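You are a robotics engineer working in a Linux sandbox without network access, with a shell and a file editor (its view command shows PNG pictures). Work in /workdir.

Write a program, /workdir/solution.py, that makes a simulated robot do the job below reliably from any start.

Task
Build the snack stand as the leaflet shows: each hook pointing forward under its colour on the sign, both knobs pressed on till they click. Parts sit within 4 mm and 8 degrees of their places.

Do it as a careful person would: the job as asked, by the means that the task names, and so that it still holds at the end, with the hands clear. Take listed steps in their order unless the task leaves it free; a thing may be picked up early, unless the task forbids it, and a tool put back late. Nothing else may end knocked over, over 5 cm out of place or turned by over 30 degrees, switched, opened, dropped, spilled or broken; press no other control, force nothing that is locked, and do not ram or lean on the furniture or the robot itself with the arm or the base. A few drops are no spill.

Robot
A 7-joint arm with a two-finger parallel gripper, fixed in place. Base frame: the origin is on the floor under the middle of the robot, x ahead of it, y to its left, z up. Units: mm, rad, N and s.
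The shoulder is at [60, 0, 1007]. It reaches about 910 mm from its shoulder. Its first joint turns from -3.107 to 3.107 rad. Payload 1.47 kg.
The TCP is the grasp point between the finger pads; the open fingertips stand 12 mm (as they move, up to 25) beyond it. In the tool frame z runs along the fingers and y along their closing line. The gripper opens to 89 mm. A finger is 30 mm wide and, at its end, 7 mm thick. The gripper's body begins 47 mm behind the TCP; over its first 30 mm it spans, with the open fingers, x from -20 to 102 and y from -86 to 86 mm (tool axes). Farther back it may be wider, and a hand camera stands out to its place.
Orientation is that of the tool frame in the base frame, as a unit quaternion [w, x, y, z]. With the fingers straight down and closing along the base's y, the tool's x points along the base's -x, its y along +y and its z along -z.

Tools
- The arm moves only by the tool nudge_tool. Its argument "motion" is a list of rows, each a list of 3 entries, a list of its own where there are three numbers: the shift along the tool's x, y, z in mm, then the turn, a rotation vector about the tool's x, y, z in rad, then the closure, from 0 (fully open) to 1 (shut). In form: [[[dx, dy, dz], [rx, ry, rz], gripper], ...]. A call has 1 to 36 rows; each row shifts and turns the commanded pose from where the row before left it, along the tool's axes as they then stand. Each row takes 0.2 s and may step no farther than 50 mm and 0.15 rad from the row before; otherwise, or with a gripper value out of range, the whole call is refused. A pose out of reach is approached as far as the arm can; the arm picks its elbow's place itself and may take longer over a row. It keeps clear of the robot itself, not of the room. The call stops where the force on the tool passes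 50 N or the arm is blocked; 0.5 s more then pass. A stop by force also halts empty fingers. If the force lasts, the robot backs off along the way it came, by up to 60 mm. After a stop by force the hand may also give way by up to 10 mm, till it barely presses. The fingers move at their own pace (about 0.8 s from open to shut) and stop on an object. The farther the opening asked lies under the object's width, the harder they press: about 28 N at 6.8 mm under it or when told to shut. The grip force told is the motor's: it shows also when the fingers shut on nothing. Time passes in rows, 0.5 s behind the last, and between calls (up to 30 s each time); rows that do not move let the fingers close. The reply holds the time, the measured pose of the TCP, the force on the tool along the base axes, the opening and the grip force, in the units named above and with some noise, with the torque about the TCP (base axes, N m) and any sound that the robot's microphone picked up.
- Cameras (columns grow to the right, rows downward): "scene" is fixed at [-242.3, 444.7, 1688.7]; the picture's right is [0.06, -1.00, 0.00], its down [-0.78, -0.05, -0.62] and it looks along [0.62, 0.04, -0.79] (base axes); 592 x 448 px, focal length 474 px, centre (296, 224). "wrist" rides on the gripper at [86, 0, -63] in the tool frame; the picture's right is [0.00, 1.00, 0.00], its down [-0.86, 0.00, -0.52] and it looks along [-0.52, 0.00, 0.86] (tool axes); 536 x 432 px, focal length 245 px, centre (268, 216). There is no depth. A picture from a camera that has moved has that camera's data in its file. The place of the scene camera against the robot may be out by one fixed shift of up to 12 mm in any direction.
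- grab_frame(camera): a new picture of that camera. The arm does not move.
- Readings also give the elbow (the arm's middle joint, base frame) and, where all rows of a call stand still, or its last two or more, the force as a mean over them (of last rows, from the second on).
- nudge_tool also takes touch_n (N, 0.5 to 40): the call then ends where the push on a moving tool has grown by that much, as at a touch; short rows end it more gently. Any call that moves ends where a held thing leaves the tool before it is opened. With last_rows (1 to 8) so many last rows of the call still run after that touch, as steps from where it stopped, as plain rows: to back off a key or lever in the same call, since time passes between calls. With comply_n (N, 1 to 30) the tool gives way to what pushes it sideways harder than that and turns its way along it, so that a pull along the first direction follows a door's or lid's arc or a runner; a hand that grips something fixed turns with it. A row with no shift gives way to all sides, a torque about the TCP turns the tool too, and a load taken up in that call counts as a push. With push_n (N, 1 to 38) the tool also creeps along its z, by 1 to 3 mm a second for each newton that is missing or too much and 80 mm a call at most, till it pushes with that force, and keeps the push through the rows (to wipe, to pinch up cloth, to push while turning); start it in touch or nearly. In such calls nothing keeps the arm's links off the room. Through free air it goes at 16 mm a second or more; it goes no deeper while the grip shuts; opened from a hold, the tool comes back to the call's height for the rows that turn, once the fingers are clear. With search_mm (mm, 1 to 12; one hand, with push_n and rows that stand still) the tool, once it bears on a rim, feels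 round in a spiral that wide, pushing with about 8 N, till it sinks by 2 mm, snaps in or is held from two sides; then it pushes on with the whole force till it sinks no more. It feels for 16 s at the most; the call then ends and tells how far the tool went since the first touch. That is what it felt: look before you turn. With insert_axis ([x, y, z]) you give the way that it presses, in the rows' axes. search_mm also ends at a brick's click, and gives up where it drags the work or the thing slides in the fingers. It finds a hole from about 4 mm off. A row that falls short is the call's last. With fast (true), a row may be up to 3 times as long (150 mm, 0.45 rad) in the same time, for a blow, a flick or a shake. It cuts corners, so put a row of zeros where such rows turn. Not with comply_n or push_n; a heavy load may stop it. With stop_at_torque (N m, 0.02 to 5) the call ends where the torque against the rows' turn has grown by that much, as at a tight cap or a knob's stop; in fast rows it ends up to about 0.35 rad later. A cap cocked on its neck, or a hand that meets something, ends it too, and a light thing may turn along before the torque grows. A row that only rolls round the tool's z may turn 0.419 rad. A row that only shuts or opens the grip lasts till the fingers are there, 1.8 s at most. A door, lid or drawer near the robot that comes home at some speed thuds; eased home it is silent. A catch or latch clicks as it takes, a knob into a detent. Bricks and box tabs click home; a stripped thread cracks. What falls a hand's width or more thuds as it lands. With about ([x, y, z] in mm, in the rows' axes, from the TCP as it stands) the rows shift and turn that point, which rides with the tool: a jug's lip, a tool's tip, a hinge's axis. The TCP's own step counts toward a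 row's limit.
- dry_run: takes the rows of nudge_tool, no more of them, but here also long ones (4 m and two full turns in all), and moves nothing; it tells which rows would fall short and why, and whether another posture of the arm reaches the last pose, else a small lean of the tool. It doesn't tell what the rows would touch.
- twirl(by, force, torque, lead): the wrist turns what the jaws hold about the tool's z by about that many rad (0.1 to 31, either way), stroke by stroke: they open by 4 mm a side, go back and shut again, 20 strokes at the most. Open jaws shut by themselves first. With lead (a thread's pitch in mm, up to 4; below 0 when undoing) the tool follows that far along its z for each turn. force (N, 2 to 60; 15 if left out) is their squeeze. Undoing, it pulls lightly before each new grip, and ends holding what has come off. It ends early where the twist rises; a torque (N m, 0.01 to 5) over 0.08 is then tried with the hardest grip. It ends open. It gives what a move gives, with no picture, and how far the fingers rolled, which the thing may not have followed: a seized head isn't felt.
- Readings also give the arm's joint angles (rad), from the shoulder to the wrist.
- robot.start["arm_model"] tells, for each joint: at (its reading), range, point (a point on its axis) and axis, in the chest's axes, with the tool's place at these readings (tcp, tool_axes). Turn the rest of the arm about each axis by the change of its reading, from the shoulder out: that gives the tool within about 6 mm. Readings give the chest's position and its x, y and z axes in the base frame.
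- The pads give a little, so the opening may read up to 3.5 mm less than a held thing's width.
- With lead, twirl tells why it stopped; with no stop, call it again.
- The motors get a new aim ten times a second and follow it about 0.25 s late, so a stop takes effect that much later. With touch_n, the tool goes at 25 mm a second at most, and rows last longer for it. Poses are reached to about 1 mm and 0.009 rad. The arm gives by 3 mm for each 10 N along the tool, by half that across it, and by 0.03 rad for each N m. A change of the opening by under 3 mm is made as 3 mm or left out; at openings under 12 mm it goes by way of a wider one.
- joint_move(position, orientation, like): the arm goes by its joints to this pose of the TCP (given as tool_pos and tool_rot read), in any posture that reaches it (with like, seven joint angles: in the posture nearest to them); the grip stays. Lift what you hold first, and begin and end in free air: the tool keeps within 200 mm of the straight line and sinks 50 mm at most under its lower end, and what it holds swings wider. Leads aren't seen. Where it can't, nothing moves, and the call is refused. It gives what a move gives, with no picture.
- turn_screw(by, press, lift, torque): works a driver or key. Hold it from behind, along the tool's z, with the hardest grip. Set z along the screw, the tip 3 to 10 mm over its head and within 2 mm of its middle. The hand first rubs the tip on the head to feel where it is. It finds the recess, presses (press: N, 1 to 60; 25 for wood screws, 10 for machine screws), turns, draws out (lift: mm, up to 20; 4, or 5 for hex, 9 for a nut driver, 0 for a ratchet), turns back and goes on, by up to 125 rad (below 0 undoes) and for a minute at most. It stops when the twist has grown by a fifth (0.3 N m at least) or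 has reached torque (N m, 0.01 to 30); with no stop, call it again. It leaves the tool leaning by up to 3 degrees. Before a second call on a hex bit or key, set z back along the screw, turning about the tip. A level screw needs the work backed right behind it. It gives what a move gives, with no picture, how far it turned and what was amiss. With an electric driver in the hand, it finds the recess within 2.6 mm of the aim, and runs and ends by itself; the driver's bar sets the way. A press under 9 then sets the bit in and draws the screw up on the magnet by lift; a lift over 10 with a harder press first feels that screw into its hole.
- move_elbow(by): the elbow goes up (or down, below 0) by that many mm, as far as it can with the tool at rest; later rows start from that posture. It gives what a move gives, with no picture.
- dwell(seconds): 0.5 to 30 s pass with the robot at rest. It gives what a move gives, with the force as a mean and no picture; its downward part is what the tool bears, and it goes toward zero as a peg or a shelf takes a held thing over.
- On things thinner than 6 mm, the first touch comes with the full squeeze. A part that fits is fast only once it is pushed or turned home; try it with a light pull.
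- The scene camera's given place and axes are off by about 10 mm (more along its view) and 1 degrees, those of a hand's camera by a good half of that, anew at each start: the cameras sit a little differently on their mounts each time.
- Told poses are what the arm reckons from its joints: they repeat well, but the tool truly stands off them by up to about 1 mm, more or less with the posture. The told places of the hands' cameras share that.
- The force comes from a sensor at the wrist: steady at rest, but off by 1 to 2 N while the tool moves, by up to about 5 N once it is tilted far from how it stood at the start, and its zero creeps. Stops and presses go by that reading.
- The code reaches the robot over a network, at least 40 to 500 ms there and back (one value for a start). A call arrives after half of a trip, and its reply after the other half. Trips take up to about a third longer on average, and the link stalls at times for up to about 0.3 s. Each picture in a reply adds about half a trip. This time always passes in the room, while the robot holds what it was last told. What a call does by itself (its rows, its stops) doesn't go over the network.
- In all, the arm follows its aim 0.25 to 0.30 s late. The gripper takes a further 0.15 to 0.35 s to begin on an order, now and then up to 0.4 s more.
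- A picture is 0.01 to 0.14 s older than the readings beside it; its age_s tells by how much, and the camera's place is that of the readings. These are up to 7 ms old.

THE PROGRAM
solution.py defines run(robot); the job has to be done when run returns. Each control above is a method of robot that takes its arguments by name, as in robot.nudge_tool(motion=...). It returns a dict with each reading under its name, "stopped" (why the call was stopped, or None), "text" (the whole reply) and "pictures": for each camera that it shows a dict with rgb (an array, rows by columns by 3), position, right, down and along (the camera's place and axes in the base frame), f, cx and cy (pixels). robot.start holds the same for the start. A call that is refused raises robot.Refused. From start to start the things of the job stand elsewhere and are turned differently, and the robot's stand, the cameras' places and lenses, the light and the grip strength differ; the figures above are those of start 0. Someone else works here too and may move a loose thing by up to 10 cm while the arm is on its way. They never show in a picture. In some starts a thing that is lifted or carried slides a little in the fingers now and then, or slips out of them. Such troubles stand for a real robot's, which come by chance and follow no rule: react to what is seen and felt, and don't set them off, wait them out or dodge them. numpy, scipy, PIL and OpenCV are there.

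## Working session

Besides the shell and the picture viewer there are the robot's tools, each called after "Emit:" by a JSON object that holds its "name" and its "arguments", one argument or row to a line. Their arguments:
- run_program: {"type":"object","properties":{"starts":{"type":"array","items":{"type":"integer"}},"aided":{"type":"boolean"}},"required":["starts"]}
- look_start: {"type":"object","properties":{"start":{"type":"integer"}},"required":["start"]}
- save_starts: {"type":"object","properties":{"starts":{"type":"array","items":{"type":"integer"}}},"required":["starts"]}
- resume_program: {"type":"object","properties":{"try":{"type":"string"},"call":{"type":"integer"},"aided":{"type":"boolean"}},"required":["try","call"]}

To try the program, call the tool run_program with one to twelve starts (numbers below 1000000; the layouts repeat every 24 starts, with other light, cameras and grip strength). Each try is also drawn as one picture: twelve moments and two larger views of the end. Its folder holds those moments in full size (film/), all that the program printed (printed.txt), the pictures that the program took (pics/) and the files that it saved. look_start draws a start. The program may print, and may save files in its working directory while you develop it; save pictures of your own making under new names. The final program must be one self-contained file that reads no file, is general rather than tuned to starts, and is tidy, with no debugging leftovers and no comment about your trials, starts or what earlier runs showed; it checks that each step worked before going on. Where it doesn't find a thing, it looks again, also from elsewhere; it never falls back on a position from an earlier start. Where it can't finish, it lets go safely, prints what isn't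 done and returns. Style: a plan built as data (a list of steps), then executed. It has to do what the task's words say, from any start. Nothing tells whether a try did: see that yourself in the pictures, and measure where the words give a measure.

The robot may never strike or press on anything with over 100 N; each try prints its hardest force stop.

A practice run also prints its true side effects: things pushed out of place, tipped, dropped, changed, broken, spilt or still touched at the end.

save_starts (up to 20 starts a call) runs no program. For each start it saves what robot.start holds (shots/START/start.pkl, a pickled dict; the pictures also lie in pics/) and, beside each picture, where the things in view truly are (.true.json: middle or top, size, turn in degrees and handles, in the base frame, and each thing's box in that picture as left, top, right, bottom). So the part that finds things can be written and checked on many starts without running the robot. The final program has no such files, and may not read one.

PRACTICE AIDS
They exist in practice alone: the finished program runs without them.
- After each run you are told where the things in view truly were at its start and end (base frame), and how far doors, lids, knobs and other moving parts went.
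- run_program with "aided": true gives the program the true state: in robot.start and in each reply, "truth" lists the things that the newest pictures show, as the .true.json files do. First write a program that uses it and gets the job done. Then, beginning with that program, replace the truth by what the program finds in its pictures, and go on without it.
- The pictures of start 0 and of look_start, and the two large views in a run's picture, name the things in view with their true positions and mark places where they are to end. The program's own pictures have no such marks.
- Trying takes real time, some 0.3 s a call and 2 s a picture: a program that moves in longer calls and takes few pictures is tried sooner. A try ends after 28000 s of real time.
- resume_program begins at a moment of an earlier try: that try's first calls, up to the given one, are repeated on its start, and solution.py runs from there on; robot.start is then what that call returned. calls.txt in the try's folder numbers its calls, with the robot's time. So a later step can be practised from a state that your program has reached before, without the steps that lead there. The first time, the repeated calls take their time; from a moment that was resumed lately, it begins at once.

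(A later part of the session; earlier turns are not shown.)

View /workdir/v/m122.png

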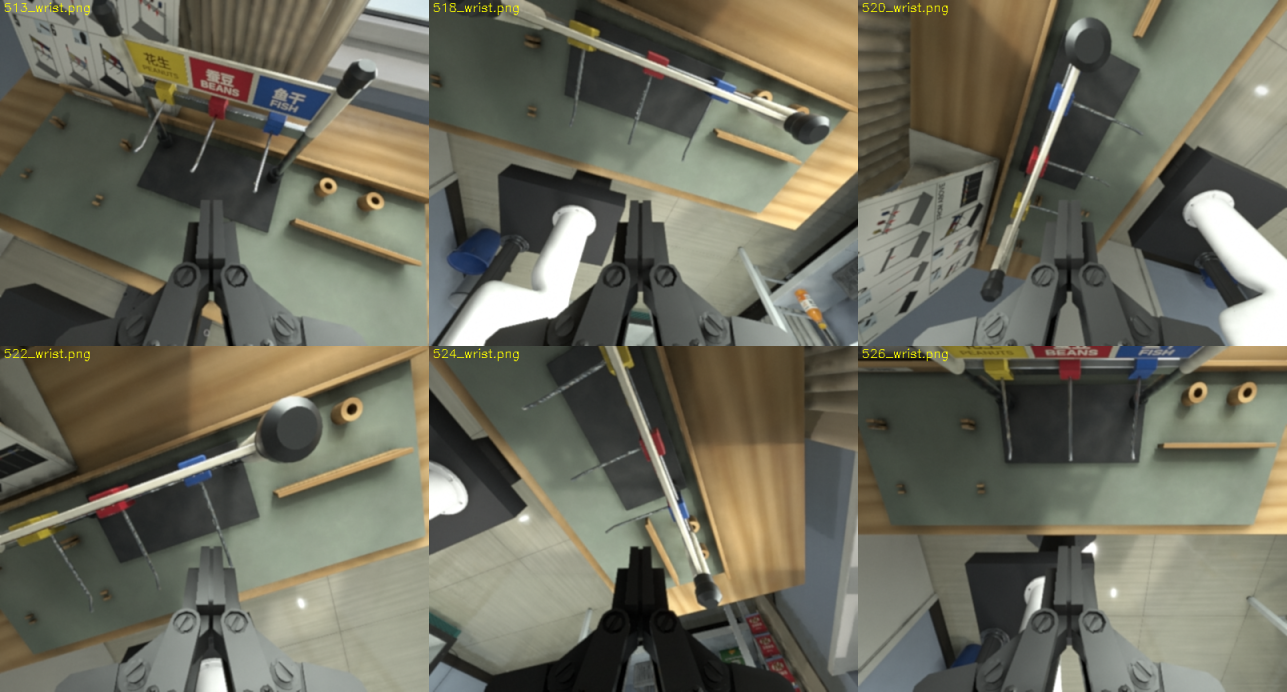

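View /workdir/v/m.png

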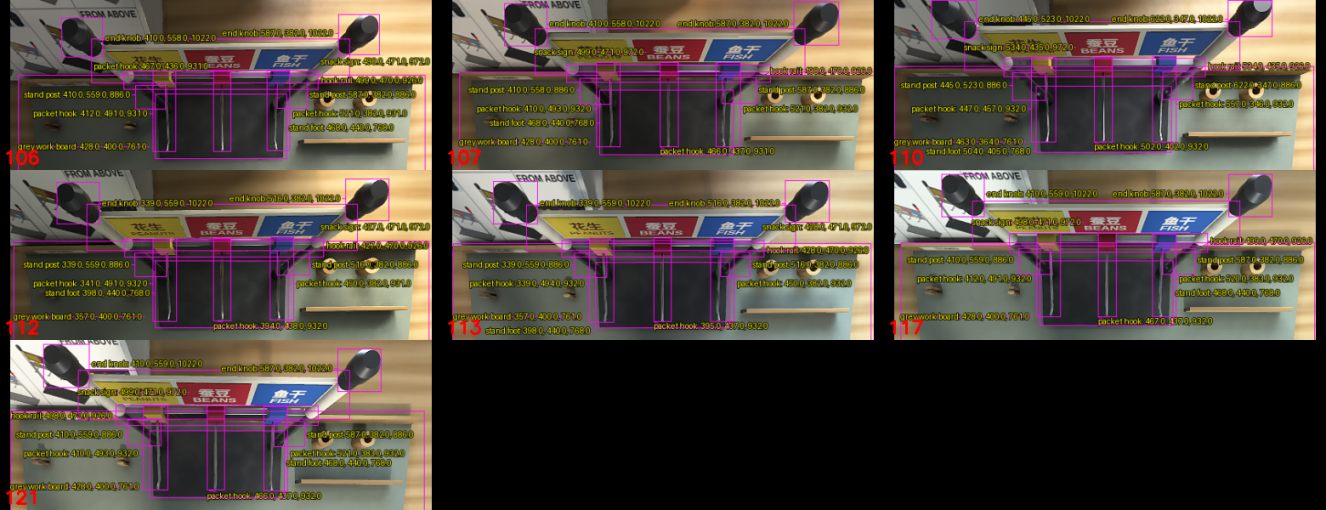

